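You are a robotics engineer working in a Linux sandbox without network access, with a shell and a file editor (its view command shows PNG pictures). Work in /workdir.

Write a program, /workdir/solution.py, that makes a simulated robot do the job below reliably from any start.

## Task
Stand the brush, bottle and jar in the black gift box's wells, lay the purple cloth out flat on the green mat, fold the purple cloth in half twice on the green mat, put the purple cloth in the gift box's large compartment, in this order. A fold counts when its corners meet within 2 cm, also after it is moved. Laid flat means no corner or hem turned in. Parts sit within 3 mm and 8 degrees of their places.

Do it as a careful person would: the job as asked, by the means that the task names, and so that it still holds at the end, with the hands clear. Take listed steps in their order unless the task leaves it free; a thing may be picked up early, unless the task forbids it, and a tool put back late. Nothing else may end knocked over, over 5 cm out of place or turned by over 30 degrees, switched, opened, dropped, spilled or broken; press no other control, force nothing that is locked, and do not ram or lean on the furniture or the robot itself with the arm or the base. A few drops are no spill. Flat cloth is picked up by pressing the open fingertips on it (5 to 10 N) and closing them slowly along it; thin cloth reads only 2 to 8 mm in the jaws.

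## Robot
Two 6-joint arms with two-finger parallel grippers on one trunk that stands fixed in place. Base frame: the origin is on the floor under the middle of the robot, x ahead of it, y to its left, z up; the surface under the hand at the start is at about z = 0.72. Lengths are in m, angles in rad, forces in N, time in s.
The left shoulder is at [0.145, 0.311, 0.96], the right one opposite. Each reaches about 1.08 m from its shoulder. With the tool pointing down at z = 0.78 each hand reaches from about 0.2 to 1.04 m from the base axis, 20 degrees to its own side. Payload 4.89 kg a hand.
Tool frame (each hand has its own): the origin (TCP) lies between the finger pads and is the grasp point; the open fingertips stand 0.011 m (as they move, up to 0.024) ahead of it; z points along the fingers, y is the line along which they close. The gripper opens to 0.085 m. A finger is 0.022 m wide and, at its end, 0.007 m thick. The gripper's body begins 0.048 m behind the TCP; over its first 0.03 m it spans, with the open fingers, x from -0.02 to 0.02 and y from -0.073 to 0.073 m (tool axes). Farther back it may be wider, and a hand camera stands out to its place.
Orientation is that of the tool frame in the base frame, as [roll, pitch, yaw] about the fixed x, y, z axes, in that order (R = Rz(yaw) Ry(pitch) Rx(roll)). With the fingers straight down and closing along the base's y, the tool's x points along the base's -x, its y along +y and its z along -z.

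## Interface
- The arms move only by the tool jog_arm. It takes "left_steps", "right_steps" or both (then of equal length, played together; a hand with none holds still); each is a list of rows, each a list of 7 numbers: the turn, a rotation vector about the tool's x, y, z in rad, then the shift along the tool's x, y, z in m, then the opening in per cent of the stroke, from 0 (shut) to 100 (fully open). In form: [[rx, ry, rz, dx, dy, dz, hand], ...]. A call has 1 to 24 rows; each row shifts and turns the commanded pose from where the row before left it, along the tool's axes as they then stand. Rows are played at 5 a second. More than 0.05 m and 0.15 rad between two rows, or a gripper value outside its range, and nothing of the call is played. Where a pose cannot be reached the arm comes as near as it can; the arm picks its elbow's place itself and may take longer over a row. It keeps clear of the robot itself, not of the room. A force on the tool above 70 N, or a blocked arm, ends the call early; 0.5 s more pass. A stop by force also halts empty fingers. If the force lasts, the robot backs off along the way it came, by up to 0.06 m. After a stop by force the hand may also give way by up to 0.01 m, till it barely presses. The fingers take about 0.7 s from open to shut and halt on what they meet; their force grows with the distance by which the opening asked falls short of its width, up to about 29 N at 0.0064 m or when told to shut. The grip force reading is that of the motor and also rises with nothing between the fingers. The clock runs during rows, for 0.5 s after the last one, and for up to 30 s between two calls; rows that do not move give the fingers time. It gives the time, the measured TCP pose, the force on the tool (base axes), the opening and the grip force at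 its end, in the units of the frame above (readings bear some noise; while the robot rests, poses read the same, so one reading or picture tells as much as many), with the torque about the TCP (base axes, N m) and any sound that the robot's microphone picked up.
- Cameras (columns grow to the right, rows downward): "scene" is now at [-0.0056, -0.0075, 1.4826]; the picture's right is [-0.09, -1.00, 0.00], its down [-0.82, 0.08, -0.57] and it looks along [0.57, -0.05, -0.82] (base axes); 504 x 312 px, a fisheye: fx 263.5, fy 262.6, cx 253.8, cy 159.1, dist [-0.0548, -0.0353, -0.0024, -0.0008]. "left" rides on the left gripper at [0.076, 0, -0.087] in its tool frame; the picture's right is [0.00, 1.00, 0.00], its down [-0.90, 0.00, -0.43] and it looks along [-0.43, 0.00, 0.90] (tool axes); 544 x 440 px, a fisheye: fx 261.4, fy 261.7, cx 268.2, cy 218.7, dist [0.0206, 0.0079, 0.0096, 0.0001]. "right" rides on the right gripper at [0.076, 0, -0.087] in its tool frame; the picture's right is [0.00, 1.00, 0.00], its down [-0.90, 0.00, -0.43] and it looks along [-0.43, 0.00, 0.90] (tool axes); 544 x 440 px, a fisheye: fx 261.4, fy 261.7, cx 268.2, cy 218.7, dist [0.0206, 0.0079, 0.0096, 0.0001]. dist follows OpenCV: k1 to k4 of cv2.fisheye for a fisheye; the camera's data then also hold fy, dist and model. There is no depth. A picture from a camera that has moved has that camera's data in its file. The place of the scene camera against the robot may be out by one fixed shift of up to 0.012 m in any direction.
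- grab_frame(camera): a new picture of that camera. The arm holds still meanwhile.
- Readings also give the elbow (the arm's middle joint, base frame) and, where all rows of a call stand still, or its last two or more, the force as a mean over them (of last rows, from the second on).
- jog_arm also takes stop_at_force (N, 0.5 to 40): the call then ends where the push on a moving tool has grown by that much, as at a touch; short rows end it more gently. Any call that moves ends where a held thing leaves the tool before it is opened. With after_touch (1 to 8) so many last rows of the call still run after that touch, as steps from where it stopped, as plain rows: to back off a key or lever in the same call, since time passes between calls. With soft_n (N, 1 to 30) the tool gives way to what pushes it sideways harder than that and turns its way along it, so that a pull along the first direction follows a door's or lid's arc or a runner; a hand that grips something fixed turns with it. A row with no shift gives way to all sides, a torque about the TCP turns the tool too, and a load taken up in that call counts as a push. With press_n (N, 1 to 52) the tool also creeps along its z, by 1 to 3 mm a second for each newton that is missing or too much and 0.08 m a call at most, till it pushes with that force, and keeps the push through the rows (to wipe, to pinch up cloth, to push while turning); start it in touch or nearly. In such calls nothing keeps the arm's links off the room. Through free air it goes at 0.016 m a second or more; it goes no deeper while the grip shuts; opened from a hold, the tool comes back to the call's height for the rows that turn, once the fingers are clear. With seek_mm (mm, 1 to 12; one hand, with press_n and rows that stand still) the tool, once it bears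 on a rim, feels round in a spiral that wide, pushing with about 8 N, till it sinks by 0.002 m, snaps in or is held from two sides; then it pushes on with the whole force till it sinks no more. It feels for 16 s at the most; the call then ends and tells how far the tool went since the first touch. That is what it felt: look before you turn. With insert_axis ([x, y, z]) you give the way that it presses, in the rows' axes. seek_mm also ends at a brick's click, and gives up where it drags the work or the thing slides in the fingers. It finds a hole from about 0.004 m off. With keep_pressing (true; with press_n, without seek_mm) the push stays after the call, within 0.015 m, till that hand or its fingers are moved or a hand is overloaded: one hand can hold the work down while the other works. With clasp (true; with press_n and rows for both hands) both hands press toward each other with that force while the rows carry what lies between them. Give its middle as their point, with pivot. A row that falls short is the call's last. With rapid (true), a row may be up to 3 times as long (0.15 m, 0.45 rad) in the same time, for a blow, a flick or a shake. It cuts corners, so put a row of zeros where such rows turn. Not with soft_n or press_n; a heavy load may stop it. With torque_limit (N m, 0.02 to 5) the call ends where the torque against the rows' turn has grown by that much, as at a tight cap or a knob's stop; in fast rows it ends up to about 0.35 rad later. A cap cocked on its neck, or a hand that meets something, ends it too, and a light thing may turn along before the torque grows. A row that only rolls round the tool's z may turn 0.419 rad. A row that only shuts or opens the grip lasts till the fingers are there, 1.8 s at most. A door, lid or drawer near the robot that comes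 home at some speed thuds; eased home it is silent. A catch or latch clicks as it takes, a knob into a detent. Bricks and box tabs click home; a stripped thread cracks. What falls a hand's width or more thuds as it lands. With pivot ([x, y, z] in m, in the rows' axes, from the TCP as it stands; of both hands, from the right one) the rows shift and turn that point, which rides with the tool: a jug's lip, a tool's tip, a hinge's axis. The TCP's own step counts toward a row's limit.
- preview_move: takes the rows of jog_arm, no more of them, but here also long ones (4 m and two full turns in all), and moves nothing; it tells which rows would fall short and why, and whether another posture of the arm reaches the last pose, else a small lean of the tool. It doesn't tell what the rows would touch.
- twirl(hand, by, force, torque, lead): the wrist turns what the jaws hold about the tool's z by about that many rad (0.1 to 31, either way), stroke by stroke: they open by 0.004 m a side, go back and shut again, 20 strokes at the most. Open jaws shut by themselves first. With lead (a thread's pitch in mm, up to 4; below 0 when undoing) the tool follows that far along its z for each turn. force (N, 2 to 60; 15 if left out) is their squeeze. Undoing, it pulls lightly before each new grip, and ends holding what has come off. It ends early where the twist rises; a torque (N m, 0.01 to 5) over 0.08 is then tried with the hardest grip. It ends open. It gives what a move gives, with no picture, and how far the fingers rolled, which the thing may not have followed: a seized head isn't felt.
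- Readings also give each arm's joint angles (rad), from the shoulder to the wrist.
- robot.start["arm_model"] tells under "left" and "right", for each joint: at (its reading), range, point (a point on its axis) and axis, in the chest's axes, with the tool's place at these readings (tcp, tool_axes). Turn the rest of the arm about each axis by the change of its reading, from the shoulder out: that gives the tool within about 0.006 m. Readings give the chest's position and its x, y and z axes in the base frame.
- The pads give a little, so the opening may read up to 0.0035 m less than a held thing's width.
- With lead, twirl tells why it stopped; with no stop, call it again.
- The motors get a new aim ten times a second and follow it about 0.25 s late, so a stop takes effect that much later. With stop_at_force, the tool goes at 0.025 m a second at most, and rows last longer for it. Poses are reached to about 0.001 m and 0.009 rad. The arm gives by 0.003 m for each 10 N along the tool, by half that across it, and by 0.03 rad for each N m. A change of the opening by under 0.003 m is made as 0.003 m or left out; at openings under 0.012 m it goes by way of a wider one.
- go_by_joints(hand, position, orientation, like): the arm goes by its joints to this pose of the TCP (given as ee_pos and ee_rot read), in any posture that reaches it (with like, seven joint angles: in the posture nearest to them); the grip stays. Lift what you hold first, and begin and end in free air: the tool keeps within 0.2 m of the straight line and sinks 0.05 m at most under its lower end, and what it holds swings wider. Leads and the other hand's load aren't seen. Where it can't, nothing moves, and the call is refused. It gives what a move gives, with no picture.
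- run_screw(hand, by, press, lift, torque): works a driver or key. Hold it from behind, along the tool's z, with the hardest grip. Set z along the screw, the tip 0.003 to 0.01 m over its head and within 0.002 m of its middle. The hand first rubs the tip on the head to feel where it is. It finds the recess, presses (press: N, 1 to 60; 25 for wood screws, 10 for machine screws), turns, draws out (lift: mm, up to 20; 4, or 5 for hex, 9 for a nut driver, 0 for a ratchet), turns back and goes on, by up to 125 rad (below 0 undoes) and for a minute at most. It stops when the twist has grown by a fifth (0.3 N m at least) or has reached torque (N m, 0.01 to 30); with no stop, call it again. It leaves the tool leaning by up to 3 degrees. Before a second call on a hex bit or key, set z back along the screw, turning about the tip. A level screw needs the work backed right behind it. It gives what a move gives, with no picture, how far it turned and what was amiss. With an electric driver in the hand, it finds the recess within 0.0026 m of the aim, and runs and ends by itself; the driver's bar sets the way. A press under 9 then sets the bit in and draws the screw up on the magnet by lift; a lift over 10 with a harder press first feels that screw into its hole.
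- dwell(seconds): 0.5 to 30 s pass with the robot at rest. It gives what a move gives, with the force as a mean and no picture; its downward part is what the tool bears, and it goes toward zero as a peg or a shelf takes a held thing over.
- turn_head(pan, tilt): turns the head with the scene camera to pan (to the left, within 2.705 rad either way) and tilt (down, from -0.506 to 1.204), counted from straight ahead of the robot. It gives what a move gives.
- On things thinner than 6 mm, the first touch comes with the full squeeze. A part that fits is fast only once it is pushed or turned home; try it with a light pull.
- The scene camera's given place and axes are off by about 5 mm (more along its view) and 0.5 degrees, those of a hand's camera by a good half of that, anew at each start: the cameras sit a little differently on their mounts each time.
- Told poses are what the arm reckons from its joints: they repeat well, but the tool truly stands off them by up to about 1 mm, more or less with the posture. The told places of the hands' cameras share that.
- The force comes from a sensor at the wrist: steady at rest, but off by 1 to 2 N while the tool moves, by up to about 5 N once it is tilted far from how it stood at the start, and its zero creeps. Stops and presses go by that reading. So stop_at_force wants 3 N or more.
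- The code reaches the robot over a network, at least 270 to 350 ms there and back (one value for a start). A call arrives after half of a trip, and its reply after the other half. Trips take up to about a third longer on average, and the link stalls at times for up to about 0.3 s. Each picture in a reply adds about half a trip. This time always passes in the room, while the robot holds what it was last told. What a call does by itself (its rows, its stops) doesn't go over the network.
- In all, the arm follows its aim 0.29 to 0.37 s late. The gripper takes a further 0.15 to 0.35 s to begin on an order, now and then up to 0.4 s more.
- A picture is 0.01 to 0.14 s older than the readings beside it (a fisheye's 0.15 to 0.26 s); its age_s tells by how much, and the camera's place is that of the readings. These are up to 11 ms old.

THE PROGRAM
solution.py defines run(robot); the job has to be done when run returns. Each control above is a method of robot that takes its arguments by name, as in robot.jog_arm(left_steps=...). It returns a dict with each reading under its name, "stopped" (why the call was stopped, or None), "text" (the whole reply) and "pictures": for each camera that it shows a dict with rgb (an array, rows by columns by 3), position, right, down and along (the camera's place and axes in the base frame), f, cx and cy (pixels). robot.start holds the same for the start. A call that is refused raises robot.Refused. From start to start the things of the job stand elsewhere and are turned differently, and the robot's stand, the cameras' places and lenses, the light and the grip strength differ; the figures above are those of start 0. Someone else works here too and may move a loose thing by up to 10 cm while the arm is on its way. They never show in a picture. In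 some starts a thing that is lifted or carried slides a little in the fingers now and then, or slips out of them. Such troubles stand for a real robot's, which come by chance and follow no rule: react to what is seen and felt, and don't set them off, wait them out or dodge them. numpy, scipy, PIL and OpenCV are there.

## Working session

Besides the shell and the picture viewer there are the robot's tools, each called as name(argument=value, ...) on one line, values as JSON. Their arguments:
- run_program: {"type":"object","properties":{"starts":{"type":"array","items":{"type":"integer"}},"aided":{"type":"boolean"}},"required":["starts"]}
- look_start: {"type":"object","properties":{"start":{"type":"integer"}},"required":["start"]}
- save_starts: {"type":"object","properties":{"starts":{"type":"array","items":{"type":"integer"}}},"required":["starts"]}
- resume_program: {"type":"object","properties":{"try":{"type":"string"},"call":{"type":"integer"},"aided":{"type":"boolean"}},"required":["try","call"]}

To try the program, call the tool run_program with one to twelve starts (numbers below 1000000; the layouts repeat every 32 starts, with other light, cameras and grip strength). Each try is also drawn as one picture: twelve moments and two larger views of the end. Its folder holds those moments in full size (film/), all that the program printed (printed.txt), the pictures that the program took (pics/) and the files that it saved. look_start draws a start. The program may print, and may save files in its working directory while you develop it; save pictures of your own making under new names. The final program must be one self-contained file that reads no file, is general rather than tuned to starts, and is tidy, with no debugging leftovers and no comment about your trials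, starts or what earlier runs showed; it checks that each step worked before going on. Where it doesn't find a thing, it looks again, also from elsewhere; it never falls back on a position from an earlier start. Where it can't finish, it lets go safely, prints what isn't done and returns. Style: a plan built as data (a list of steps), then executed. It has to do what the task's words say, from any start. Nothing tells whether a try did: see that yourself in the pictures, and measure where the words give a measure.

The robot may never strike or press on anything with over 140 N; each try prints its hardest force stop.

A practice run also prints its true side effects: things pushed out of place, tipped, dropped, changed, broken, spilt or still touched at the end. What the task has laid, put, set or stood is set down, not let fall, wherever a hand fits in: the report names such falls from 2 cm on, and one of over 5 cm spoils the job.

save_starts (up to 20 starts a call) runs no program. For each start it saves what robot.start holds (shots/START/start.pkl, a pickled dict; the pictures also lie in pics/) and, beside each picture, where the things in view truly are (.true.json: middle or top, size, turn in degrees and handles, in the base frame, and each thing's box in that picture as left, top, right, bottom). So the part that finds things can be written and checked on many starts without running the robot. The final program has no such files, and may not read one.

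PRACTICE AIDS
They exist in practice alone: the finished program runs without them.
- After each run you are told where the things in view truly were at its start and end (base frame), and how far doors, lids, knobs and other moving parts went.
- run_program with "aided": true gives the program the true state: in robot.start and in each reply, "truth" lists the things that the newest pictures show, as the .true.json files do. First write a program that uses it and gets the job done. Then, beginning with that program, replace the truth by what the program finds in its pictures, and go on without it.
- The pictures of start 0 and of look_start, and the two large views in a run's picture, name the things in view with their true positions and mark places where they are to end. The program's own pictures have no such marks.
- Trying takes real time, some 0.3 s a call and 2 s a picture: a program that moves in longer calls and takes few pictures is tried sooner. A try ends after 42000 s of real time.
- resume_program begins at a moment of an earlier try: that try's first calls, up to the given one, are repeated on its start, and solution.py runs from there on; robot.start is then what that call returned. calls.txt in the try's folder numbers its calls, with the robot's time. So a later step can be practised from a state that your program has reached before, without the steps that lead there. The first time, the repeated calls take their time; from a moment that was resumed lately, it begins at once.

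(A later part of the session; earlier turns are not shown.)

```bash
cd /workdir; cat dev/fold.py dev/e11.py dev/e8.py dev/dbg.py t/mock.py
```

```text
# ---------------------------------------------------------------- folding and stowing the cloth

class Folder:
    """Folds the flat cloth twice and puts it in the box.

    Lifted by the line of the fold, the cloth hangs doubled, and is laid down so.
    """

    def __init__(self, hands):
        self.hands, self.room, self.arms = hands, hands.room, hands.arms

    def middles(self, outline, way):
        """The middles of two opposite sides of the outline, the second further along `way`."""
        return [pair.mean(0) for pair in np.split(outline.corners[np.argsort(outline.corners @ way)], 2)]

    def lift(self, holders, height):
        arms = self.arms
        self.hands.carry([{hand: arms.raised(hand, TABLE + height + fingertip(0)) for hand in holders}], step=0.025)

    def fold_once(self, outline):
        room, arms, hands = self.room, self.arms, self.hands
        inset, opening, press, lean = V["fold1"]
        right, left = self.middles(outline, room.left)
        line = unit(left - right)
        lead = leftward(line) * np.sign(room.middle)
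        ends = dict(left=left - inset * line, right=right + inset * line)
        hands.pinch({hand: Pinch(ends[hand], lead, opening) for hand in HANDS}, outline, press=press)
        DBG.rel("pinched1", arms, HANDS, lead, True)  # dbg
        hang = SIDE / 2 - opening / 2
        self.lift(HANDS, hang + 0.035)
        DBG.rel("hanging1", arms, HANDS, lead)  # dbg
        hands.draw_out({hand: ends[hand] - lead * 0.015 for hand in HANDS}, {hand: arms.pose(hand)[3] for hand in HANDS},
                       lead, hang, 0.07, last=0.01, lean=lean, opening=0.03)
        DBG.rel("carried1", arms, HANDS, lead, True)  # dbg
        hands.let_go(HANDS, 0.034)
        outline = hands.find((left + right) / 2 - lead * SIDE / 4, height=0.26, turns=(-1.2, 1.2))
        DBG.state("fold1", room, outline, 0.18); DBG.first = DBG.folded(1, lead)  # dbg
        self.spine = lead
        return outline

    def fold_again(self, outline):
        room, arms, hands = self.room, self.arms, self.hands
        hand = OTHER[room.box_hand]
        for offset, opening, press in V["fold2"]:
            hems, spine = self.middles(outline, self.spine)
            across = unit(spine - hems)
            lead = leftward(across) * np.sign(leftward(across) @ room.to_box)
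            place = (hems + spine) / 2 + offset * across
            hands.pinch({hand: Pinch(place, lead, opening)}, outline, press=press)
            self.lift([hand], 0.045)
            DBG.log("fold2 pinch", offset, opening, press); DBG.rel("pinched2", arms, [hand], lead, True)  # dbg
            if DBG.folded(1, lead) < DBG.first + 0.014 or offset > 0.05:  # dbg
                break
            arms.go(hand, hands.reaching(hand, place, 0.018, arms.pose(hand)[3]))
            hands.unpinch(hand, lead, min(opening + 0.01, STROKE), 3, 0.0)
            hands.let_go([hand], min(opening + 0.01, STROKE))
            outline = hands.find(height=0.26)
            DBG.state("again", room, outline, 0.18); DBG.first = DBG.folded(1, self.spine)  # dbg
        else:
            return self.turn_end_over(outline)
        hang = np.hypot(SIDE / 2, 2.2 * offset) - opening / 2
        self.lift([hand], hang + 0.035)
        DBG.rel("hanging2", arms, [hand], lead, True)  # dbg
        end = place + lead * 0.06 - offset * across
        hands.draw_out({hand: end}, {hand: arms.pose(hand)[3]}, lead, hang, 0.06, last=0.014, lean=V["fold1"][3], opening=0.03)
        DBG.rel("carried2", arms, [hand], lead, True)  # dbg
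        hands.let_go([hand], 0.036)
        outline = hands.find(end - lead * SIDE / 4, height=0.22, turns=(-1.2, 1.2), z=TABLE + 0.005)
        DBG.state("fold2", room, outline, 0.13); DBG.folded(2, lead)  # dbg
        self.spines = (lead, across)
        return outline

    def turn_end_over(self, outline):
        room, arms, hands = self.room, self.arms, self.hands
        hand = OTHER[room.box_hand]
        margin, opening, press, heel, lean, sweep = V["turn"]
        source, goal = self.middles(outline, room.to_box)
        way = unit(goal - source)
        hands.pinch({hand: pinch_at(source - self.spine * 0.015, way, margin, opening)}, outline, press=press, heel=heel)
        arms.go(hand, shifted(arms.pose(hand), 0.01 * way, 0.02))
        DBG.log("turn pinch", V["turn"]); DBG.rel("pinched2", arms, [hand], way, True); DBG.folded(1, way)  # dbg
        xy, yaw, end = hands.fingertips(hand)[:2], arms.pose(hand)[3], goal - self.spine * 0.015 - way * (margin + opening - 0.003)
        arc = ((0.15, 0.06, 0.0), (0.35, 0.095, 0.0), (0.55, 0.1, 0.0), (0.8, 0.055, 0.0), (1.0, 0.012, 0.04))
        hands.carry([{hand: hands.reaching(hand, xy + share * (end - xy), height, yaw, gap, -way * lean * share)}
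                     for share, height, gap in arc], step=0.02)
        DBG.rel("carried2", arms, [hand], way, True)  # dbg
        arms.set_grips({hand: 0.04}, 3)
        arms.go(hand, shifted(arms.pose(hand), way * sweep, 0.002), step=0.015)
        hands.let_go([hand], 0.04)
        outline = hands.find(goal - way * SIDE / 4, height=0.22, turns=(-1.2, 1.2), z=TABLE + 0.005)
        DBG.state("fold2", room, outline, 0.13); DBG.folded(2, way)  # dbg
        self.spines = (-way, self.spine)
        return outline

    def stow(self, outline):
        room, arms, hands = self.room, self.arms, self.hands
        home, centre = room.box(COMPARTMENT), outline.corners.mean(0)
        hand = min(HANDS, key=lambda hand: max(arms.stretch(hand, pose(xy, TABLE + 0.05)) for xy in (home, centre)))
        margin, opening, press, heel, pin = V["stow"]
        edge = self.middles(outline, self.spines[0])[1]
        way, reach = unit(edge - centre), length(edge - centre)
        pinch = pinch_at(edge, -way, margin, opening)
        hands.pinch({hand: pinch._replace(shift=pinch.shift * pin)}, outline, press=press, heel=heel)
        arms.go(hand, shifted(arms.pose(hand), -0.01 * way, 0.025))
        DBG.log("stow pinch", V["stow"]); DBG.rel("pinched3", arms, [hand], way, True)  # dbg
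        hang, yaw, obstacles, options = SIDE / 2 - 0.028, arms.pose(hand)[3], room.obstacles(), []
        floor = home[2] - TABLE
        for quarter in (0, 1, 3):
            lead = heading(bearing(room.box.axes[:, 0]) + quarter * np.pi / 2)
            finish = home[:2] + lead * (hang - SIDE / 4 + 0.003)
            q = hands.reaching(hand, finish, floor + 0.014, 0.0, 0.03)
            turned_yaw = arms.unwound(hand, shifted(q, yaw=yaw + bearing(lead) - bearing(way)))[3]
            q = hands.reaching(hand, finish, floor + 0.014, turned_yaw, 0.03)
            options.append((2 * length(q[4:]) + 0.2 * arms.twist(hand, q) + 100 * max(0.012 - clearance(q, 0.04, obstacles), 0), lead, finish, turned_yaw))
        _, lead, finish, turned_yaw = min(options, key=lambda each: each[0])
        here = hands.fingertips(hand)[:2]
        hands.carry([{hand: hands.reaching(hand, here - way * hang * 0.5, hang, yaw)},
                     {hand: hands.reaching(hand, here - way * hang * 0.5, hang + 0.13, yaw)},
                     {hand: hands.reaching(hand, finish - lead * (hang + 0.04), hang + 0.13, turned_yaw)}], step=0.025, rest=2)
        DBG.rel("hanging3", arms, [hand], lead, True)  # dbg
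        hands.draw_out({hand: finish}, {hand: turned_yaw}, lead, hang, 0.008, floor + 0.004, 0.01, V["fold1"][3], 0.03)
        hands.seen_at = home[:2]
        hands.let_go([hand], 0.036)
        outline = hands.find(home[:2], height=0.24, turns=(-1.2, 1.2), z=home[2] + 0.005)
        DBG.log("off lead/left", ((outline.corners.mean(0) - home[:2]) @ np.c_[lead, leftward(lead)] * 1000).round()); DBG.state("stowed", room, outline, 0.13); DBG.folded(2, lead)  # dbg

ORDER = [0, 4, 6, 8, 9, 13, 16, 19, 20, 21, 25, 31]
K = ORDER.index(START) if START in ORDER else 0
F1 = [(0.02, 0.05, 7, 0.0), (0.03, 0.06, 7, 0.45), (0.02, 0.05, 10, 0.45), (0.035, 0.05, 6, 0.0)]
F2 = [[(0.0, 0.055, 6), (0.0, 0.07, 18), (0.055, 0.055, 9)],
      [(0.0, 0.055, 12), (0.0, 0.08, 30)],
      [(0.035, 0.06, 10), (0.055, 0.06, 10)],
      [(0.0, 0.055, 3), (-0.03, 0.055, 22)]]
TU = [(-0.006, 0.036, 9, 0.1, 0.5, 0.03), (-0.006, 0.042, 9, 0.14, 0.0, 0.06), (-0.006, 0.036, 12, 0.14, 0.0, 0.05)]
ST = [(-0.006, 0.05, 9, 0.12, 1), (-0.006, 0.055, 9, 0.12, 0), (-0.006, 0.045, 12, 0.18, 1)]


def variant(k):
    return dict(unpinch=[4, 8][k % 2], iron=[0, 4, 9][k % 3], two=0.53, corner=[(0.009, 0.05), (0.012, 0.046)][k // 2 % 2], cap=640,
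                fold1=F1[(k + k // 4) % 4], fold2=F2[k % 4], turn=TU[k // 2 % 3], stow=ST[(k + k // 3) % 3])


V = variant(K)


def run(robot):
    room = Workplace(robot); DBG.arms = room.arms; DBG.note(robot.start); hands = Pincher(room); S = Spreader(hands); F = Folder(hands)
    room.survey(0); room.calibrate(0)
    try: room.find_box(room.handiest(room.box.place[:2]))
    except Trouble as t: DBG.log('TROUBLE', t)
    for k in range(K, K + 30, 5):
        V.update(variant(k)); DBG.log(V)
        try:
            o = S.lay_flat()
            if V['iron']:
                S.smooth(o, o.corners[np.argsort(-o.gaps)[:3]])
                o = hands.find(); DBG.state('ironed', room, o, 0.18)
            o = F.fold_once(o)
            o = F.fold_again(o)
            F.stow(o)
        except Trouble as t:
            DBG.log('TROUBLE', t); S.put_down()
        except SystemExit:
            S.put_down(); break
        except Exception:
            DBG.log(traceback.format_exc()); print('crash'); break
        if DBG.now() > 520: break
    DBG.log('real', time.time() - DBG.t0)

def run(robot):
    room = Workplace(robot); DBG.arms = room.arms; DBG.note(robot.start); fitter = Fitter(room)
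    steps = [room.survey, room.calibrate] + [lambda k, p=p: fitter.stand(p, k) for p in PARTS]
    for step in steps:
        for k in range(3):
            try:
                step(k); break
            except Trouble as t:
                DBG.log('TROUBLE', t)
                room.arms.set_grips({h: min(STROKE, room.arms.opening(h) + 0.01) for h in HANDS})
                room.arms.move({h: [room.arms.raised(h, room.LOW)] for h in HANDS})
            except Exception:
                DBG.log(traceback.format_exc()); print('crash'); return
    room.park(*HANDS); room.arms.look('scene')
    DBG.log('real', time.time() - DBG.t0)

import time, os, pickle, traceback
class _Dbg:
    def __init__(self):
        self.f = open('log.txt', 'w'); self.n = 0; self.arms = None; self.truth = {}; self.t0 = time.time(); self.views = 0
        os.makedirs('d', exist_ok=True)
    def now(self):
        return self.arms.readings['t'] if self.arms else 0
    def log(self, *a):
        with np.printoptions(precision=4, suppress=True, linewidth=200):
            print('%6.1f' % self.now(), *a, file=self.f, flush=True)
    def note(self, r):
        for t in r.get('truth') or []:
            self.truth[t['name']] = t
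    def saw(self, arms, cam, view):
        self.arms = arms; self.note(arms.readings); self.views += 1
        view.id = self.views; view.cam = cam; self.last = view
        pickle.dump(dict(view={k: v for k, v in view.__dict__.items()}, truth=dict(self.truth), readings={k: v for k, v in arms.readings.items() if k not in ('pictures', 'truth', 'text', 'arm_model')}), open('d/v%03d.pkl' % self.views, 'wb'))
    def corners(self):
        t = self.truth.get('purple cloth')
        return None if t is None else np.array(t['own_corners'])
    def cloth(self, tag):
        t = self.truth.get('purple cloth')
        if t:
            c = np.array(t['own_corners'])
            self.log(tag, 'TRUE open', t['lies_open'], 'top', t['top_z'], 'sides', np.linalg.norm(c - np.roll(c, -1, 0), axis=1).round(3), t['own_corners'], {k: v for k, v in t.items() if k not in ('name','centre','corners','own_corners','lies_open','top_z','box')})
    def pic(self, tag, view, centre, half=0.27, marks=(), outline=None, z=0.722, size=360):
        ch = Chart(centre, half, 2 * half / size, z)
        im = view.sample(view.rgb, ch.points).copy()
        P = lambda p: tuple(int(round(x)) for x in ch.cells(p[:2]))
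        if outline is not None:
            for p in outline[::3]: cv2.circle(im, P(p), 0, (255, 255, 255), -1)
        c = self.corners()
        if c is not None:
            for p in c: cv2.circle(im, P(p), 4, (255, 255, 0), 1)
        for p in marks: cv2.drawMarker(im, P(p), (255, 0, 0), cv2.MARKER_CROSS, 9, 1)
        im = np.ascontiguousarray(im.transpose(1, 0, 2)[::-1, ::-1])
        self.save(tag, im)
    def save(self, tag, im):
        self.n += 1
        cv2.imwrite('d/%03d_%s.png' % (self.n, tag), im[..., ::-1])
    NAMES = {'brush': 'velvet brush', 'bottle': 'cleaner bottle', 'jar': 'stylus gel jar'}
    def box(self, box, share):
        t = self.truth.get('black gift box')
        self.log('box', round(share, 2), t and ((box.place - t['centre'] + UP * 0.015) * 1000).round(1), t and round(np.degrees(wrap(bearing(box.axes[:, 0]) - np.radians(t['yaw']))), 1), 'tilt', round(np.degrees(box.tilt()), 1))
    def part(self, tag, part, frame, overlap):
        t = self.truth.get(self.NAMES[part.name])
        self.log(tag, part.name, round(overlap, 2), frame and t and ((frame(UP * part.height / 2) - t['centre']) * 1000).round(1), frame and round(np.degrees(frame.tilt())), t and t['tilt'])
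    def inhand(self, tag, fitter, part, hand, held):
        v = fitter.arms.look(hand); t = self.truth.get(self.NAMES[part.name]); tool = fitter.arms.frame(hand)
        want = tool * held.inverse(); f, o = part_closely(part, [v], want, (3, 1.5, 0.8)); m = UP * part.height / 2
        self.log('  inhand', tag, 'v', v.id, 'true', t and ((t['centre'] - want(m)) @ tool.axes * 1000).round(1), t and t['tilt'], 'seen', ((f(m) - want(m)) @ tool.axes * 1000).round(1), round(o, 2), 'open', fitter.arms.opening(hand))
        self.save(tag + part.name, v.rgb[100:380, 130:410])
    def seat(self, part):
        t, b = self.truth.get(self.NAMES[part.name]), self.truth.get('black gift box')
        if t and b:
            self.log('  TRUE seat', part.name, ((np.array(t['centre']) - b['centre'] + UP * (0.015 - part.height / 2)) @ turned(UP * np.radians(b['yaw'])) * 1000).round(1), 'tilt', t['tilt'], 'box', b['centre'], b['yaw'])
    def state(self, tag, room, outline=None, half=0.22, marks=()):
        """true corners in the table's frame (out, to_box, height), mm"""
        t = self.truth.get('purple cloth')
        if t:
            c = np.array(t['own_corners']); r = np.c_[(c[:, :2] - room.mat) @ room.out, (c[:, :2] - room.mat) @ room.to_box, c[:, 2] - TABLE]
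            self.log(tag, 'v', self.views, 'open', t['lies_open'], 'top', round((t['top_z'] - TABLE) * 1000), 'sides', (np.linalg.norm(c - np.roll(c, -1, 0), axis=1) * 1000).round().astype(int), (r * 1000).round().astype(int).tolist())
        if outline is not None:
            self.log('     seen', round(outline.share, 2), (outline.sides * 1000).round().astype(int), 'gaps', (outline.gaps * 1000).round().astype(int))
            self.pic(tag, self.last, outline.centre, half, marks, None)
    def held(self, tag, arms, hands, way, pic=False):
        """true corners against the fingertips (along way, leftward, up), mm"""
        self.truth.pop('purple cloth', None); v = arms.look(hands[0])
        if self.corners() is None: arms.look('scene')
        c = self.corners()
        if c is None: return
        for h in hands:
            d = c - arms.frame(h)(UP * 0.024); near = np.argsort(np.linalg.norm(d, axis=1))[:2 if len(hands) == 2 else 4]
            self.log('    ', tag, h, 'opening', arms.opening(h), (np.c_[d[near, :2] @ way, d[near, :2] @ leftward(way), d[near, 2]] * 1000).round().astype(int).tolist())
        if pic: self.save(tag, v.rgb[60:400, 100:440])
    def rel(self, tag, arms, hands, way, pic=False):
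        """all true corners against the middle of the fingertips (along way, leftward, up), mm"""
        self.truth.pop('purple cloth', None); v = arms.look(hands[0])
        if self.corners() is None: arms.look('scene')
        c = self.corners()
        if c is None: return
        d = c - np.mean([arms.frame(h)(UP * 0.024) for h in hands], 0)
        self.log('    ', tag, 'v', v.id, [arms.opening(h) for h in hands], (np.c_[d[:, :2] @ way, d[:, :2] @ leftward(way), d[:, 2]] * 1000).round().astype(int).tolist())
        if pic: self.save(tag, v.rgb[20:420, 40:504])
    first = 0.0
    def folded(self, times, way):
        c = self.corners()
        if c is None: return 0.0
        R = np.c_[way, leftward(way)]
        if times == 1:
            pairs = min(([(0, 1), (3, 2)], [(0, 3), (1, 2)]), key=lambda ps: sum(length(c[a] - c[b]) for a, b in ps))
            self.log('FOLDED1', [(round(length(c[a] - c[b]) * 1000), (np.append((c[a] - c[b])[:2] @ R, (c[a] - c[b])[2]) * 1000).round().astype(int).tolist()) for a, b in pairs])
            return max(length(c[a] - c[b]) for a, b in pairs)
        else:
            self.log('FOLDED2', round(np.linalg.norm(c[:, None] - c, axis=2).max() * 1000), (np.c_[(c - c.mean(0))[:, :2] @ R, c[:, 2] - TABLE] * 1000).round().astype(int).tolist())
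DBG = _Dbg()
START = int(os.getcwd().split('start')[-1]) if 'start' in os.getcwd() else 0

"""dry run of the cloth steps on a kinematic stand-in (no physics)"""
import sys, os, pickle, json, glob
import numpy as np
sys.path.insert(0,'/workdir/t')
os.makedirs('/tmp/mock_start4',exist_ok=True); os.chdir('/tmp/mock_start4')
src=open('/workdir/solution.py').read(); exec(compile(src,'solution.py','exec'),globals())
def truth_of(s):
    T={}
    for f in glob.glob(f'/workdir/shots/{s}/pics/*.true.json'):
        j=json.load(open(f))
        for t in (j if isinstance(j,list) else j['things']): T[t['name']]=t
    return T
class Mock:
    class Refused(Exception): pass
    def __init__(s,n):
        s.start=pickle.load(open(f'/workdir/shots/{n}/start.pkl','rb')); s.r={k:v for k,v in s.start.items() if k!='pictures'}; s.worst=(9,); s.lean=0; s.short=0
    def reply(s,**k): return dict(s.r,text='',**k)
    def frame(s,h): return Frame(s.r[h+'_ee_pos'],Rotation.from_euler('xyz',s.r[h+'_ee_rot']).as_matrix())
    def jog_arm(s,**k):
        stopped=None; hands=[h for h in HANDS if h+'_steps' in k]
        for i in range(len(k[hands[0]+'_steps'])):
            for h in hands:
                row=np.array(k[h+'_steps'][i]); m=3 if k.get('rapid') else 1
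                if length(row[:3])>0.15*m and not (length(row[:2])<1e-6 and abs(row[2])<0.419) or length(row[3:6])>0.05*m or not -1e-9<=row[6]<=100+1e-9: raise s.Refused(str(row))
                old=s.frame(h); f=old*Frame(row[3:6],turned(row[:3])); op=row[6]*0.00085
                if 'stop_at_force' in k and (f(UP*fingertip(op))[2]<TABLE+0.001 or f.place[2]>0.95 and i>2): stopped='touch'
                s.r[h+'_ee_pos']=f.place; s.r[h+'_ee_rot']=Rotation.from_matrix(f.axes).as_euler('xyz')
                s.r[h+'_opening']=max(op,0.007); s.r[h+'_grasp_force']=20*(op==0)
                dy=wrap(pose_of(f)[3]-pose_of(old)[3]-s.arms.posture(h,pose_of(f))[0]+s.arms.posture(h,pose_of(old))[0])
                j=list(s.r[h+'_joint angles']); j[6]+=dy*(1 if h=='left' else -1); s.r[h+'_joint angles']=j
                s.lean=max(s.lean,length(pose_of(f)[4:])); s.short=max(s.short,s.arms.stretch(h,pose_of(f)))
            a=s.arms.apart({h:pose_of(s.frame(h)) for h in HANDS}); s.worst=min(s.worst,(round(a,3),traceback.extract_stack()[-5].name,traceback.extract_stack()[-6].name))
            if a<0 and os.environ.get('W'): print(round(a,3),traceback.extract_stack()[-5].name,traceback.extract_stack()[-6].name,[pose_of(s.frame(h)).round(2).tolist() for h in HANDS])
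            s.r['t']+=0.2
            if stopped: break
        s.r['t']+=1
        return s.reply(stopped=stopped)
    def grab_frame(s,camera): return s.reply(pictures=s.start['pictures'],stopped=None)
    def turn_head(s,**k): return s.reply(stopped=None)
def poly(c,pts,room): 
    P=np.array([c+room.out*a+room.left*b for a,b in pts]); return Outline(np.vstack([np.linspace(a,b,40,endpoint=False) for a,b in zip(P,np.roll(P,-1,0))]),False)
def setup(n):
    T=truth_of(n); r=Mock(n); room=Workplace(r); r.arms=room.arms; b=T['black gift box']; DBG.arms=room.arms; DBG.truth=T
    room.box=Frame(np.array(b['centre'])-UP*0.015,turned(UP*np.radians(b['yaw']))); room.mat=np.array(T['green mat']['top'][:2])
    room.to_box=max([heading(np.radians(T['green mat']['yaw'])+k*np.pi/2) for k in range(4)],key=lambda w:w@(room.box.place[:2]-room.mat))
    room.out=max(leftward(room.to_box),-leftward(room.to_box),key=lambda w:w[0]); room.left=leftward(room.out)
    room.box_hand='left' if room.to_box@room.left>0 else 'right'; room.middle=0.55-room.mat@room.out
    return T,r,room
if __name__=='__main__':
  for n in map(int,sys.argv[1:]):
    T,r,room=setup(n); H=Pincher(room); S=Spreader(H); F=Folder(H); V['cap']=1e9; t0=time.time()
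    for p in PARTS: room.parts[p.name]=Fitter(room).seat(p)
    h=SIDE/2; sq=[(h,h),(-h,h),(-h,-h),(h,-h)]; sg=1 if room.box_hand=='left' else -1
    DBG.folded=lambda *a:0.0 if n%2 else 0.1*("fold_again" in [f.name for f in traceback.extract_stack()] and not hasattr(DBG,"x") and H.holding()!=[]); script=[lambda xy:poly(np.array(T['purple cloth']['centre'][:2]),[(0.1,0),(0,0.06),(-0.07,0),(0,-0.08)],room)]*2+[
      lambda xy:poly(xy,[(0,-0.3*sg),(0.06,-0.05*sg),(0,0.03*sg),(-0.06,-0.05*sg)],room),
      lambda xy:poly(xy,[(-0.06,0),(0.14,-0.19),(0.14,0.19)],room),
      lambda xy:poly(xy,[(0.1,h),(-0.13,h),(-0.13,-h),(0.1,-h)],room),
      ]
    def cloth_outline(views,near,*a,**k):
        names=[f.name for f in traceback.extract_stack()]; xy=np.array(near[:2])
        if 'stow' in names or 'turn_end_over' in names or k.get('z',0)>TABLE+0.004: return poly(xy,np.array(sq)/2,room)
        if 'fold_once' in names or 'fold_again' in names: return poly(xy,np.array(sq)*(0.5,1),room)
        return script.pop(0)(xy) if script else poly(xy,sq,room)
    st=Pincher.still_there; Pincher.still_there=lambda s,*a: st(s,*a) or True; room.find_box=lambda h:None
    try:
        V.update(variant(n)); V["cap"]=1e9; o=S.lay_flat(); S.smooth(o,o.corners[:3]); o=F.fold_once(o); o=F.fold_again(o); F.stow(o); res='ok'
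    except Trouble as t: res=str(t)
    except IndexError: res='script ran out'
    Pincher.still_there=st
    print(n,res,len(script),'t',round(r.r['t']),'apart',r.worst,'lean',round(r.lean,2),'short',round(r.short,3),'work',S.work_spot().round(2),'mat',room.mat.round(2),S.mat_spot().round(2),round(time.time()-t0))
```

```bash
cd /workdir; cat dev/things.py; cat dev/grid.py dev/off.py; ls runs
```

```text
# ---------------------------------------------------------------- seeing the mat

MAT = np.array([0.42, 0.44])     # its depth, and its width toward the gift box


def greenness(view):
    red, blue, _ = view.tints()
    return np.minimum(-red - 0.2, -blue - 0.06)


def mat_corners(views):
    """The mat's corners as the views show them together, or None."""
    chart = Chart((0.6, 0.0), 0.9, 0.004)
    green = np.any([view.shows(chart.points) & (view.sample(greenness(view), chart.points) > 0) for view in views], 0)
    for outline, area in chart.patches(ndimage.binary_opening(ndimage.binary_closing(green), iterations=3))[:1]:
        corners = rectangle_round(outline)
        sides = np.linalg.norm(corners - np.roll(corners, 1, 0), axis=1)
        if area > 0.11 and 0.37 < sides.min() and sides.max() < 0.5:
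            return corners
    return None


def mount_error(views, centre):
    """How a hand's camera sits off its told place: what makes the mat's lines fall together in its views."""
    points = Chart(centre, 0.2, 0.002).points
    on_mat = np.array([view.shows(points) & ndimage.binary_erosion(
        ndimage.binary_closing(view.sample(greenness(view), points) > 0, iterations=2), iterations=5) for view in views])
    used = on_mat & (on_mat.sum(0) > 1)
    error = np.zeros(6)
    for blur in (0.005, 0.002, 0.001):
        lines = []
        for view in views:
            light, width = view.tints()[2], blur * view.focal[0] / (view.place[2] - TABLE)
            ridges = cv2.morphologyEx(light, cv2.MORPH_TOPHAT, np.ones((5, 5), np.uint8))
            lines.append(cv2.GaussianBlur(ridges, (0, 0), width))

        def misfit(x):
            layers = np.array([view.remounted(x).sample(image, points) for view, image in zip(views, lines)])
            layers /= (layers * used).sum((1, 2), keepdims=True) / (used.sum((1, 2), keepdims=True) + 1e-9) + 1e-9
            spread = (layers - (layers * used).sum(0) / np.maximum(used.sum(0), 1))[used]
            return np.concatenate([spread, x[:3] / 0.002, x[3:] / 0.004])
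        error = refine(misfit, error, np.repeat([0.15 * blur, 0.5 * blur], 3), 6)
    return error


# ---------------------------------------------------------------- seeing the gift box

# The box's frame lies under its middle; x runs toward the insert with the wells.
BOX = np.array([0.29, 0.2, 0.03])
BOARD = 0.008                    # the box stands on a board
BOX_WALL, BOX_FLOOR, WELL_FLOOR, INSERT_TOP = 0.003, 0.004, 0.008, 0.016
COMPARTMENT = np.array([-0.045, 0.0, BOX_FLOOR])
LONG_WELL, WIDE_WELL, NARROW_WELL = (0.095, 0.0337), (0.074, -0.06), (0.12, -0.06)


def ring(radius, count=24):
    return radius * heading(np.arange(count) * 2 * np.pi / count).T


def oblong(size, spacing):
    """Points along an oblong's sides, and the outward way at each."""
    points, ways = [], []
    for way in np.array([(1, 0), (0, 1), (-1, 0), (0, -1)]):
        reach = abs(leftward(way) @ size) / 2 - spacing / 2
        for along in np.linspace(-reach, reach, int(2 * reach / spacing) + 1):
            points.append(way * np.asarray(size) / 2 + along * leftward(way))
            ways.append(way)
    return np.array(points), np.array(ways, float)


def box_edges(filled):
    """Points on the box's sharp edges but for those of the filled wells, and the way to the dark side of each."""
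    outer, inner = oblong(BOX[:2] - 0.002, 0.008), oblong(BOX[:2] - 2 * BOX_WALL, 0.008)
    wells = {LONG_WELL: oblong((0.036, 0.102), 0.004), WIDE_WELL: (ring(0.017), ring(1)), NARROW_WELL: (ring(0.015), ring(1))}
    edges = [(outer[0], BOX[2], -outer[1]), (inner[0], BOX[2], inner[1])]
    edges += [(rim + well, INSERT_TOP, -outward) for well, (rim, outward) in wells.items() if well not in filled]
    return np.vstack([at_height(xy, z) for xy, z, _ in edges]), np.vstack([at_height(way, 0) for *_, way in edges])


def box_roughly(view, near, half):
    """Where a dark rim round a pale compartment and a grey insert fits best, and how well."""
    chart = Chart(near, half + 0.19, 0.005, TABLE + 0.027)
    light = np.where(view.shows(chart.points), view.sample(view.tints()[2], chart.points), np.nan)
    light = np.nan_to_num(light, nan=np.nanmedian(light) if np.isfinite(light).any() else 0.0).astype(np.float32)
    light = cv2.GaussianBlur(light, (0, 0), 1.0)
    around = Chart((0, 0), 0.1875, chart.cell).points[..., :2] + chart.cell / 2
    best = (-1.0, None)
    for yaw in np.radians(np.arange(0, 360, 4)):
        u, v = around @ heading(yaw), around @ leftward(heading(yaw))
        beyond = np.maximum(np.abs(u) - BOX[0] / 2, np.abs(v) - BOX[1] / 2)
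        pattern = np.select([beyond > 0.004, beyond > -0.01, u > 0.05], [0.0, -1.0, 0.3], 0.75).astype(np.float32)
        match = cv2.matchTemplate(light, cv2.GaussianBlur(pattern, (0, 0), 1.0), cv2.TM_CCOEFF_NORMED)
        _, score, _, cell = cv2.minMaxLoc(match)
        if score > best[0]:
            centre = chart.place(np.add(cell, len(pattern) // 2))
            best = (score, Frame(at_height(centre, TABLE + BOARD), turned(UP * yaw)))
    return best


def box_closely(views, guess, filled):
    """The box's frame fitted to its edges in the views, and the share of the edges that were found."""
    points, ways = box_edges(filled)
    lights = [view.tints()[2] for view in views]

    def moved(change):
        return guess.nudged(np.array([change[0], change[1], 0, 0, 0, change[2]]))

    change = np.zeros(3)
    for reach in (0.012, 0.006, 0.003, 0.0015):
        box, found, looked_for = moved(change), [], 0
        offsets, dark = np.linspace(-reach, reach, 41), ways @ box.axes.T
        for view, light in zip(views, lights):
            sight = view.place - box(points)
            facing = ((sight * dark).sum(1) > 0.12 * sight[:, 2]) & view.shows(box(points))
            if not facing.any():
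                continue
            across = box(points[facing])[:, None] + dark[facing][:, None] * offsets[:, None]
            step = 0.0007 * dark[facing][:, None]
            drop = np.exp(view.sample(light, across - step)) - np.exp(view.sample(light, across + step))
            best = (drop * (1 - 0.5 * (offsets / reach) ** 2)).argmax(1)
            rows = np.arange(len(best))
            clear = (drop[rows, best] > 6) & (best > 0) & (best < len(offsets) - 1)
            found.append((points[facing][clear], dark[facing][clear], across[rows, best][clear]))
            looked_for += facing.sum()
        if sum(len(each[0]) for each in found) < 25:
            return guess, 0.0
        own, normals, seen = map(np.vstack, zip(*found))

        def misfit(x):
            return ((moved(x)(own) - seen) * normals).sum(1)
        change = refine(misfit, change, np.array([0.001, 0.001, 0.01]), 6, reach / 5)
    return moved(change), float((np.abs(misfit(change)) < 0.001).sum() / looked_for)


# ---------------------------------------------------------------- seeing the parts

# A part is a stack of convex pieces on its foot; `coloured` marks those that show its tell-tale colour.
# It is gripped at the height `hold`, with the fingers ending no lower than `lowest`.
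Piece = namedtuple("Piece", "points coloured")
Part = namedtuple("Part", "name pieces colour faintest width height round well hold lowest")


def turned_piece(profile, coloured):
    return Piece(np.vstack([at_height(ring(radius), z) for z, radius in profile]), coloured)


def block_piece(profile, size, coloured):
    corners = np.array([(1, 1), (-1, 1), (-1, -1), (1, -1)])
    return Piece(np.vstack([at_height(corners * (np.divide(size, 2) - inset), z)
                            for z, slim in profile for inset in (slim + np.array([(0, 0.002), (0.002, 0)]))]), coloured)


BRUSH = Part("brush", [block_piece([(0, 0), (0.008, 0)], (0.034, 0.1), True),
                       block_piece([(0.008, 0), (0.027, 0), (0.03, 0.003)], (0.034, 0.1), True)],
             lambda red, blue, light: np.minimum(red, 3 * (0.12 - blue)), 0.19,
             width=0.034, height=0.03, round=False, well=LONG_WELL, hold=0.021, lowest=0.0125)
BOTTLE = Part("bottle", [turned_piece([(0, 0.016), (0.012, 0.016)], True),
                         turned_piece([(0.012, 0.0162), (0.045, 0.0162)], False),
                         turned_piece([(0.045, 0.016), (0.051, 0.016), (0.06, 0.008)], True),
                         turned_piece([(0.06, 0.009), (0.076, 0.009)], False)],
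              lambda red, blue, light: np.minimum(blue - red - 0.1, 4 * blue), 0.43,
              width=0.032, height=0.076, round=True, well=WIDE_WELL, hold=0.042, lowest=0.03)
JAR = Part("jar", [turned_piece([(0, 0.0135), (0.017, 0.0135)], False),
                   turned_piece([(0.017, 0.014), (0.024, 0.014)], True)],
           lambda red, blue, light: np.minimum(-blue - 0.1, 3 * (0.42 - np.abs(red))) * (red > -0.15), 0.28,
           width=0.028, height=0.024, round=True, well=NARROW_WELL, hold=0.02, lowest=0.012)
PARTS = (BRUSH, BOTTLE, JAR)


def drawn(part, frame, view, chart, sunk):
    """How much of each of the chart's cells the part's colour would cover in a view."""
    canvas = np.zeros((3 * chart.size,) * 2, np.uint8)
    eye = frame.inverse()(view.place)[2]
    for piece in sorted(part.pieces, key=lambda piece: -abs(piece.points[:, 2].mean() - eye)):
        points = np.maximum(piece.points, (-1, -1, sunk))
        cells = (chart.cells(view.cast(frame(points), chart.z)) * 3 + 1) * 16
        cv2.fillConvexPoly(canvas, cv2.convexHull(np.clip(cells, -2e4, 2e4).round().astype(np.int32)),
                           255 * piece.coloured, shift=4)
    return cv2.resize(canvas, (chart.size,) * 2, interpolation=cv2.INTER_AREA).astype(np.float32) / 255


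def part_closely(part, views, guess, blurs=(4, 1.5, 0.8), sunk=0.0):
    """The part's frame fitted to its colour in the views, and how well the two overlap; `sunk` in a well, it stays level."""
    middle = guess(UP * part.height / 2)
    cell = np.mean([length(view.place - middle) / view.focal[0] for view in views])
    size = np.linalg.norm(np.vstack([piece.points for piece in part.pieces]) - UP * part.height / 2, axis=1).max()
    chart = Chart(middle, 1.25 * size + 14 * cell, cell, middle[2])
    shown = np.array([view.shows(chart.points) for view in views])
    seen = np.array([view.sample(part.colour(*view.tints()), chart.points) for view in views]) * shown
    if (seen > part.faintest).sum() < 12:
        return guess, 0.0
    seen = np.clip((seen / np.percentile(seen[seen > part.faintest], 60) - 0.38) / 0.3, 0, 1)
    centred, foot = Frame(middle, guess.axes), Frame(-UP * part.height / 2, np.eye(3))
    stiffness = np.array([0, 0, 100, 0, 0, 0.5, 3.0])
    stiffness[3:5] = 300 if part.round or sunk else 15

    def expected(x):
        """The colour as the cameras would show it; the last number lets its edge creep in or out."""
        layers = [cv2.GaussianBlur(drawn(part, centred.nudged(x[:6]) * foot, view, chart, sunk), (0, 0), 1.6)
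                  for view in views]
        return np.clip((np.array(layers) - 0.55 + x[6]) / 0.4 + 0.5, 0, 1) * shown

    change = np.zeros(7)
    for blur in blurs:
        def misfit(x):
            apart = [cv2.GaussianBlur(layer, (0, 0), blur).ravel() for layer in (expected(x) - seen).astype(np.float32)]
            return np.concatenate(apart + [x * stiffness])
        change = refine(misfit, change, np.append(np.repeat([1.0, 1 / size], 3) * cell * max(0.5, blur / 3), 0.05), 6)
    model = expected(change)
    near = ndimage.maximum_filter(model, (1, 9, 9)) > 0
    overlap = np.minimum(model, seen).sum() / (np.maximum(model, seen * near).sum() + 12)
    DBG.creep = change[6]  # dbg
    return centred.nudged(change[:6]) * foot, float(overlap)


def resting_frames(part, xy, way):
    """The ways the part may rest with its colour seen at xy and stretched along `way`."""
    foot = at_height(xy, TABLE + 0.006)
    if not part.round:
        return [Frame(foot, turned(UP * (way + np.pi / 2)))]
    frames = [Frame(foot, np.eye(3))]
    for yaw in np.arange(6) * np.pi / 3:
        axes = turned(UP * yaw) @ turned([0, np.pi / 2, 0])
        frames.append(Frame(foot + UP * part.width / 2 - axes[:, 2] * part.height * 0.6, axes))
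    return frames


def spot_part(part, views, near, half):
    """The part's frame where it fits best within `half` of `near`, and how well it fits."""
    level = TABLE + 0.006 + 0.7 * part.height
    chart = Chart(near, half, max(0.001, half / 250), level)
    face = part.width * (part.width if part.round else 0.1)
    places, best = [], (None, 0.0)
    for view in views:
        mask = view.shows(chart.points) & (view.sample(part.colour(*view.tints()), chart.points) > part.faintest)
        for outline, area in chart.patches(ndimage.binary_opening(mask)):
            corners = rectangle_round(outline)
            long_side = max(corners[1] - corners[0], corners[2] - corners[1], key=length)
            centre = corners.mean(0)
            if 0.15 * face < area < 2.6 * face and all(length(centre - other) > 0.012 for other, _ in places):
                places.append((centre, bearing(long_side)))
    for centre, way in sorted(places, key=lambda each: length(each[0] - near[:2]))[:8]:
        seeing = [view for view in views if view.shows(at_height(centre, level))]
        for guess in resting_frames(part, centre, way) if seeing else []:
            frame, overlap = part_closely(part, seeing, guess, (4, 1.5))
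            if overlap > best[1] and -0.012 < frame(UP * part.height / 2)[2] - TABLE < 0.075:
                best = frame, overlap
            if best[1] > 0.75:
                return best
    return best
"""grid.py RUNPREFIX CELL [pattern] : one row per start of the debug pictures"""
import sys,glob,re,os
from PIL import Image, ImageDraw
pre,cell=sys.argv[1],int(sys.argv[2]); pat=sys.argv[3] if len(sys.argv)>3 else ''
only=sys.argv[4].split(',') if len(sys.argv)>4 else None
runs=sorted(glob.glob(f'/workdir/runs/{pre}_*'),key=lambda r:int(re.findall(r'start(\d+)',r)[0]))
if only: runs=[r for r in runs if re.findall(r'start(\d+)',r)[0] in only]
rows=[[(re.findall(r'start(\d+)',r)[0],f) for f in sorted(glob.glob(r+'/d/*.png')) if re.search(pat,os.path.basename(f))] for r in runs]
maxc=2000//cell
if max(map(len,rows))>maxc or max(map(len,rows))*2<=maxc or os.environ.get('FLOW'):
    flat=[x for r in rows for x in r]; rows=[flat[i:i+maxc] for i in range(0,len(flat),maxc)]
W=Image.new('RGB',(cell*max(map(len,rows)),cell*len(rows)))
for i,r in enumerate(rows):
    for j,(s,f) in enumerate(r):
        im=Image.open(f).convert('RGB'); im.thumbnail((cell,cell),Image.LANCZOS) if max(im.size)>=cell else None
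        if max(im.size)<cell: k=cell/max(im.size); im=im.resize((int(im.width*k),int(im.height*k)),Image.LANCZOS)
        ImageDraw.Draw(im).text((2,2),s+':'+os.path.basename(f)[:-4],fill=(255,255,0))
        W.paste(im,(j*cell,i*cell))
W.save('/workdir/v/a.png'); print(W.size)
"""offline helpers"""
import sys, json, pickle, glob, os
sys.path.insert(0, '/workdir/dev')
import numpy as np, cv2
from PIL import Image
NS = {}
class _N:
    def __getattr__(s, k): return lambda *a, **k: None
def load(*parts):
    NS['DBG'] = _N()
    for p in parts:
        exec(compile(open(f'/workdir/dev/{p}.py').read(), p + '.py', 'exec'), NS)
    return NS
def file_view(path):
    j = json.load(open(path + '.json'))
    j = j.get('camera', j)
    j['rgb'] = np.array(Image.open(path + '.png').convert('RGB'))
    v = NS['View'](j); v.opening = None if 'scene' in path else 100
    return v
def pkl_view(path):
    d = pickle.load(open(path, 'rb'))
    v = NS['View'].__new__(NS['View']); v.__dict__.update(d['view']); v.truth = d['truth']; v.readings = d['readings']
    return v
def show(ims, cols, name='/workdir/v/a.png', labels=None):
    h = max(i.shape[0] for i in ims); w = max(i.shape[1] for i in ims)
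    rows = (len(ims) + cols - 1) // cols
    W = np.zeros((rows * h, cols * w, 3), np.uint8)
    for k, i in enumerate(ims):
        if i.ndim == 2: i = np.dstack([i] * 3)
        i = np.ascontiguousarray(i.astype(np.uint8))
        if labels: cv2.putText(i, str(labels[k]), (2, 11), cv2.FONT_HERSHEY_PLAIN, 0.9, (255, 255, 0), 1)
        W[(k // cols) * h:(k // cols) * h + i.shape[0], (k % cols) * w:(k % cols) * w + i.shape[1]] = i
    cv2.imwrite(name, W[..., ::-1]); print(W.shape)
003_start4
004_start4
005_start4
006_start1
006_start12
006_start13
006_start7
006_start8
006_start9
007_start1
007_start12
007_start16
007_start31
007_start4
007_start7
007_start8
007_start9
008_start12
009_start10
009_start12
009_start13
009_start14
009_start16
009_start18
009_start21
009_start31
009_start4
009_start7
009_start8
009_start9
010_start10
010_start11
010_start16
010_start18
010_start19
010_start22
010_start24
010_start25
010_start28
010_start3
010_start31
010_start9
011_start10
011_start11
011_start16
011_start18
011_start22
011_start23
011_start28
011_start3
012_start10
012_start13
012_start16
012_start19
012_start20
012_start21
012_start25
012_start27
012_start31
012_start4
012_start8
012_start9
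013_start10
013_start13
013_start16
013_start19
013_start20
013_start21
013_start25
013_start27
013_start31
013_start4
013_start8
013_start9
014_start8
015_start25
016_start0
016_start13
016_start16
016_start19
016_start20
016_start21
016_start25
016_start31
016_start4
016_start6
016_start8
016_start9
```

```bash
cd /workdir; cat runs/016_start4/log.txt | cut -c1-210 | head -90
```

```text
   9.5 mat [0.4363 0.0158] out [ 0.9999 -0.0122] box 0.756389856338501 [ 0.5063 -0.3542  0.728 ]
  45.0 mount left [-1.532   2.7413  5.1384 -4.8392 -0.9691 -1.8121]
  85.9 mount right [ 0.6435  1.4029  0.1439  0.0458  3.3603 -2.4569]
 104.7 box 0.98 [-0.4 -0.2  0.7] 0.4 tilt 0.3
 104.7 {'unpinch': 8, 'iron': 4, 'two': 0.53, 'corner': (0.009, 0.05), 'cap': 640, 'fold1': (0.03, 0.06, 7, 0.45), 'fold2': [(0.0, 0.055, 12), (0.0, 0.08, 30)], 'turn': (-0.006, 0.036, 9, 0.1, 0.5, 0.03), 'stow
 118.5 heap v 24 open 0.21 top 70 sides [106  70 160 102] [[104, -254, 1], [194, -310, 1], [209, -378, 2], [199, -218, 1]]
 118.5      seen 0.21 [118 171  62 210] gaps [12 27 26  6]
 132.7      nip left [-1.18  0.    0.  ] from 0.048 holds 0.0039 True 7 [-2.7 -0.5  6.8] 0.0305
 148.6 kite v 25 open 0.21 top 42 sides [ 69 128  49 149] [[58, -273, 6], [52, -205, 1], [51, -77, 1], [48, -125, 12]]
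 148.6      seen 0.21 [243 122 216  73] gaps [ 3 32 32 27]
 161.4      nip right [0.88 0.   0.  ] from 0.048 holds 0.0035 True 7 [ 2.1 -1.9  7.7] 0.0273
 168.3      span 0.129 0.166
 168.3      taut left opening 0.0039 [[-7, -1, -22], [-31, -20, -152]]
 168.3      taut right opening 0.0035 [[-45, 7, -60], [-26, -62, -112]]
 187.9      best hem 1.53 (0.04, array([-0.9999,  0.0122]), np.float64(1.04))
 187.9 hem v 27 open 0.47 top 44 sides [114 231  97 147] [[203, -99, 11], [88, -102, 9], [115, 127, 1], [163, 43, 6]]
 187.9      seen 0.49 [237 171 234 187] gaps [ 2 11 26 26]
 205.2      nip left [-2.39  0.    0.  ] from 0.046 holds 0.0023 True 7 [-1.5  2.   7.4] 0.0264
 212.6      nip right [-0.63 -0.   -0.01] from 0.046 holds 0.0 False 7 [ 0.  -3.5  6.7] 0.0249
 223.7      nip right [-0.63  0.   -0.  ] from 0.058 holds 0.0027 True 9 [-1.4 -2.4  8.9] 0.025
 229.6      span 0.123 0.148
 229.6      taut left opening 0.0023 [[-30, 10, -26], [6, -152, 0]]
 229.6      taut right opening 0.0027 [[6, -4, -1], [-30, 157, -27]]
 252.4      best hem 1.4 (-1.52, array([ 0.9999, -0.0122]), np.float64(0.56))
 252.4 hem v 30 open 0.72 top 28 sides [268 191 252 134] [[132, -42, 4], [-129, -102, 5], [-100, 87, 1], [152, 91, 2]]
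 252.4      seen 0.73 [230 288 208 277] gaps [11 34  5  8]
 270.0      nip left [ 0.76 -0.01  0.  ] from 0.05 holds 0.0039 True 7 [-1.8  0.3 13.9] 0.0264
 277.5      nip right [ 2.26  0.   -0.  ] from 0.05 holds 0.0023 True 7 [2.1 0.4 7.8] 0.0261
 285.4      span 0.182 0.223
 285.4      taut left opening 0.0039 [[-9, 18, -8], [9, 66, -152]]
 285.4      taut right opening 0.0023 [[-30, -14, -19], [12, 22, -208]]
 305.2      best hem 0.68 (0.02, array([-0.9999,  0.0122]), np.float64(0.4))
 305.2 hem v 32 open 0.68 top 26 sides [248 173 285 142] [[197, 102, 8], [228, -144, 9], [59, -184, 1], [55, 101, 2]]
 305.2      seen 0.72 [219 264 219 293] gaps [ 2 20 22 14]
 320.6      nip left [0.71 0.   0.  ] from 0.05 holds 0.002 True 7 [-1.   0.8  3.2] 0.0258
 328.1      nip right [-0.8 -0.   0. ] from 0.05 holds 0.0023 True 7 [-1.3 -1.9  7.3] 0.0251
 333.0      span 0.189 0.207
 333.0      taut left opening 0.002 [[-15, 9, -10], [-11, -214, -16]]
 333.0      taut right opening 0.0023 [[-9, -8, -16], [-13, 215, -10]]
 356.8 rough v 34 open 0.97 top 9 sides [288 289 293 290] [[162, 160, 7], [154, -128, 1], [-135, -130, 1], [-128, 163, 6]]
 356.8      seen 1.0 [297 291 279 285] gaps [7 5 3 2]
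 409.2 ironed v 35 open 0.97 top 9 sides [290 291 291 294] [[138, 136, 6], [127, -154, 1], [-164, -155, 1], [-156, 136, 9]]
 409.2      seen 1.01 [295 290 284 284] gaps [7 2 2 2]
 427.0      nip left [-1.55 -0.   -0.01] from 0.06 holds 0.0027 True 7 [-1.   0.   1.1] 0.0257
 435.9      nip right [1.59 0.   0.  ] from 0.06 holds 0.0023 True 7 [0.3 0.2 1.2] 0.0253
 435.9      pinched1 v 38 [0.0027, 0.0023] [[-116, 147, -8], [-112, -148, -13], [114, -154, -13], [114, 139, -7]]
 438.5      hanging1 v 39 [0.0027, 0.0023] [[-18, 146, -117], [-25, -140, -113], [2, -151, -118], [9, 139, -117]]
 445.3      carried1 v 40 [0.0027, 0.0023] [[-115, 148, -14], [-114, -145, -17], [-111, -152, -17], [-109, 143, -18]]
 460.2 fold1 v 42 open 0.5 top 19 sides [292   8 295   9] [[120, 134, 5], [111, -158, 2], [107, -165, 2], [113, 130, 1]]
 460.2      seen 0.5 [289 147 297 132] gaps [0 1 4 9]
 460.2 FOLDED1 [(9, [-7, 4, 4]), (8, [-4, 7, 0])]
 480.4      nip left [ 0. -0.  0.] from 0.055 holds 0.0031 True 12 [-0.3 -0.4 12.4] 0.0265
 481.7 fold2 pinch 0.0 0.055 12
 481.7      pinched2 v 44 [0.0031] [[103, 80, -39], [-90, 83, -43], [-98, 80, -43], [100, 73, -43]]
 481.7 FOLDED1 [(9, [3, 7, 4]), (9, [8, 3, 0])]
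 484.2      hanging2 v 45 [0.0031] [[21, 79, -112], [-52, 47, -107], [-33, 70, -107], [13, 54, -122]]
 490.7      carried2 v 46 [0.0031] [[-93, 86, -22], [-113, 77, -17], [-102, 92, -21], [-116, 60, -20]]
 505.4 fold2 v 48 open 0.26 top 36 sides [22 18 36 36] [[133, -48, 1], [124, -68, 5], [139, -58, 1], [106, -71, 3]]
 505.4      seen 0.26 [136 145 160 147] gaps [ 1  2  9 15]
 505.4 FOLDED2 36 [[13, 7, 1], [-7, -1, 5], [3, 13, 1], [-10, -19, 3]]
 512.0      still there 6 643
 522.2      nip right [-0.05  0.01  0.11] from 0.055 holds 0.007 True 9 [-0.4 -1.8  9.9] 0.0261
 524.2 stow pinch (-0.006, 0.055, 9, 0.12, 0)
 524.2      pinched3 v 50 [0.007] [[-86, 78, -37], [-97, 64, -32], [-97, 83, -37], [-109, 50, -34]]
 531.0      hanging3 v 51 [0.007] [[37, 38, -123], [-38, 56, -105], [-8, 74, -115], [1, 42, -129]]
 550.2 off lead/left [-1.  1.]
 550.2 stowed v 53 open 0.25 top 51 sides [52 20 31 58] [[119, 318, 13], [145, 275, 24], [162, 274, 13], [134, 263, 20]]
 550.2      seen 0.25 [132 148 152 150] gaps [ 4  2 10 15]
 550.2 FOLDED2 62 [[36, -20, 13], [-8, 5, 24], [-9, 22, 13], [-19, -7, 20]]
 550.2 real 3411.7998905181885
```

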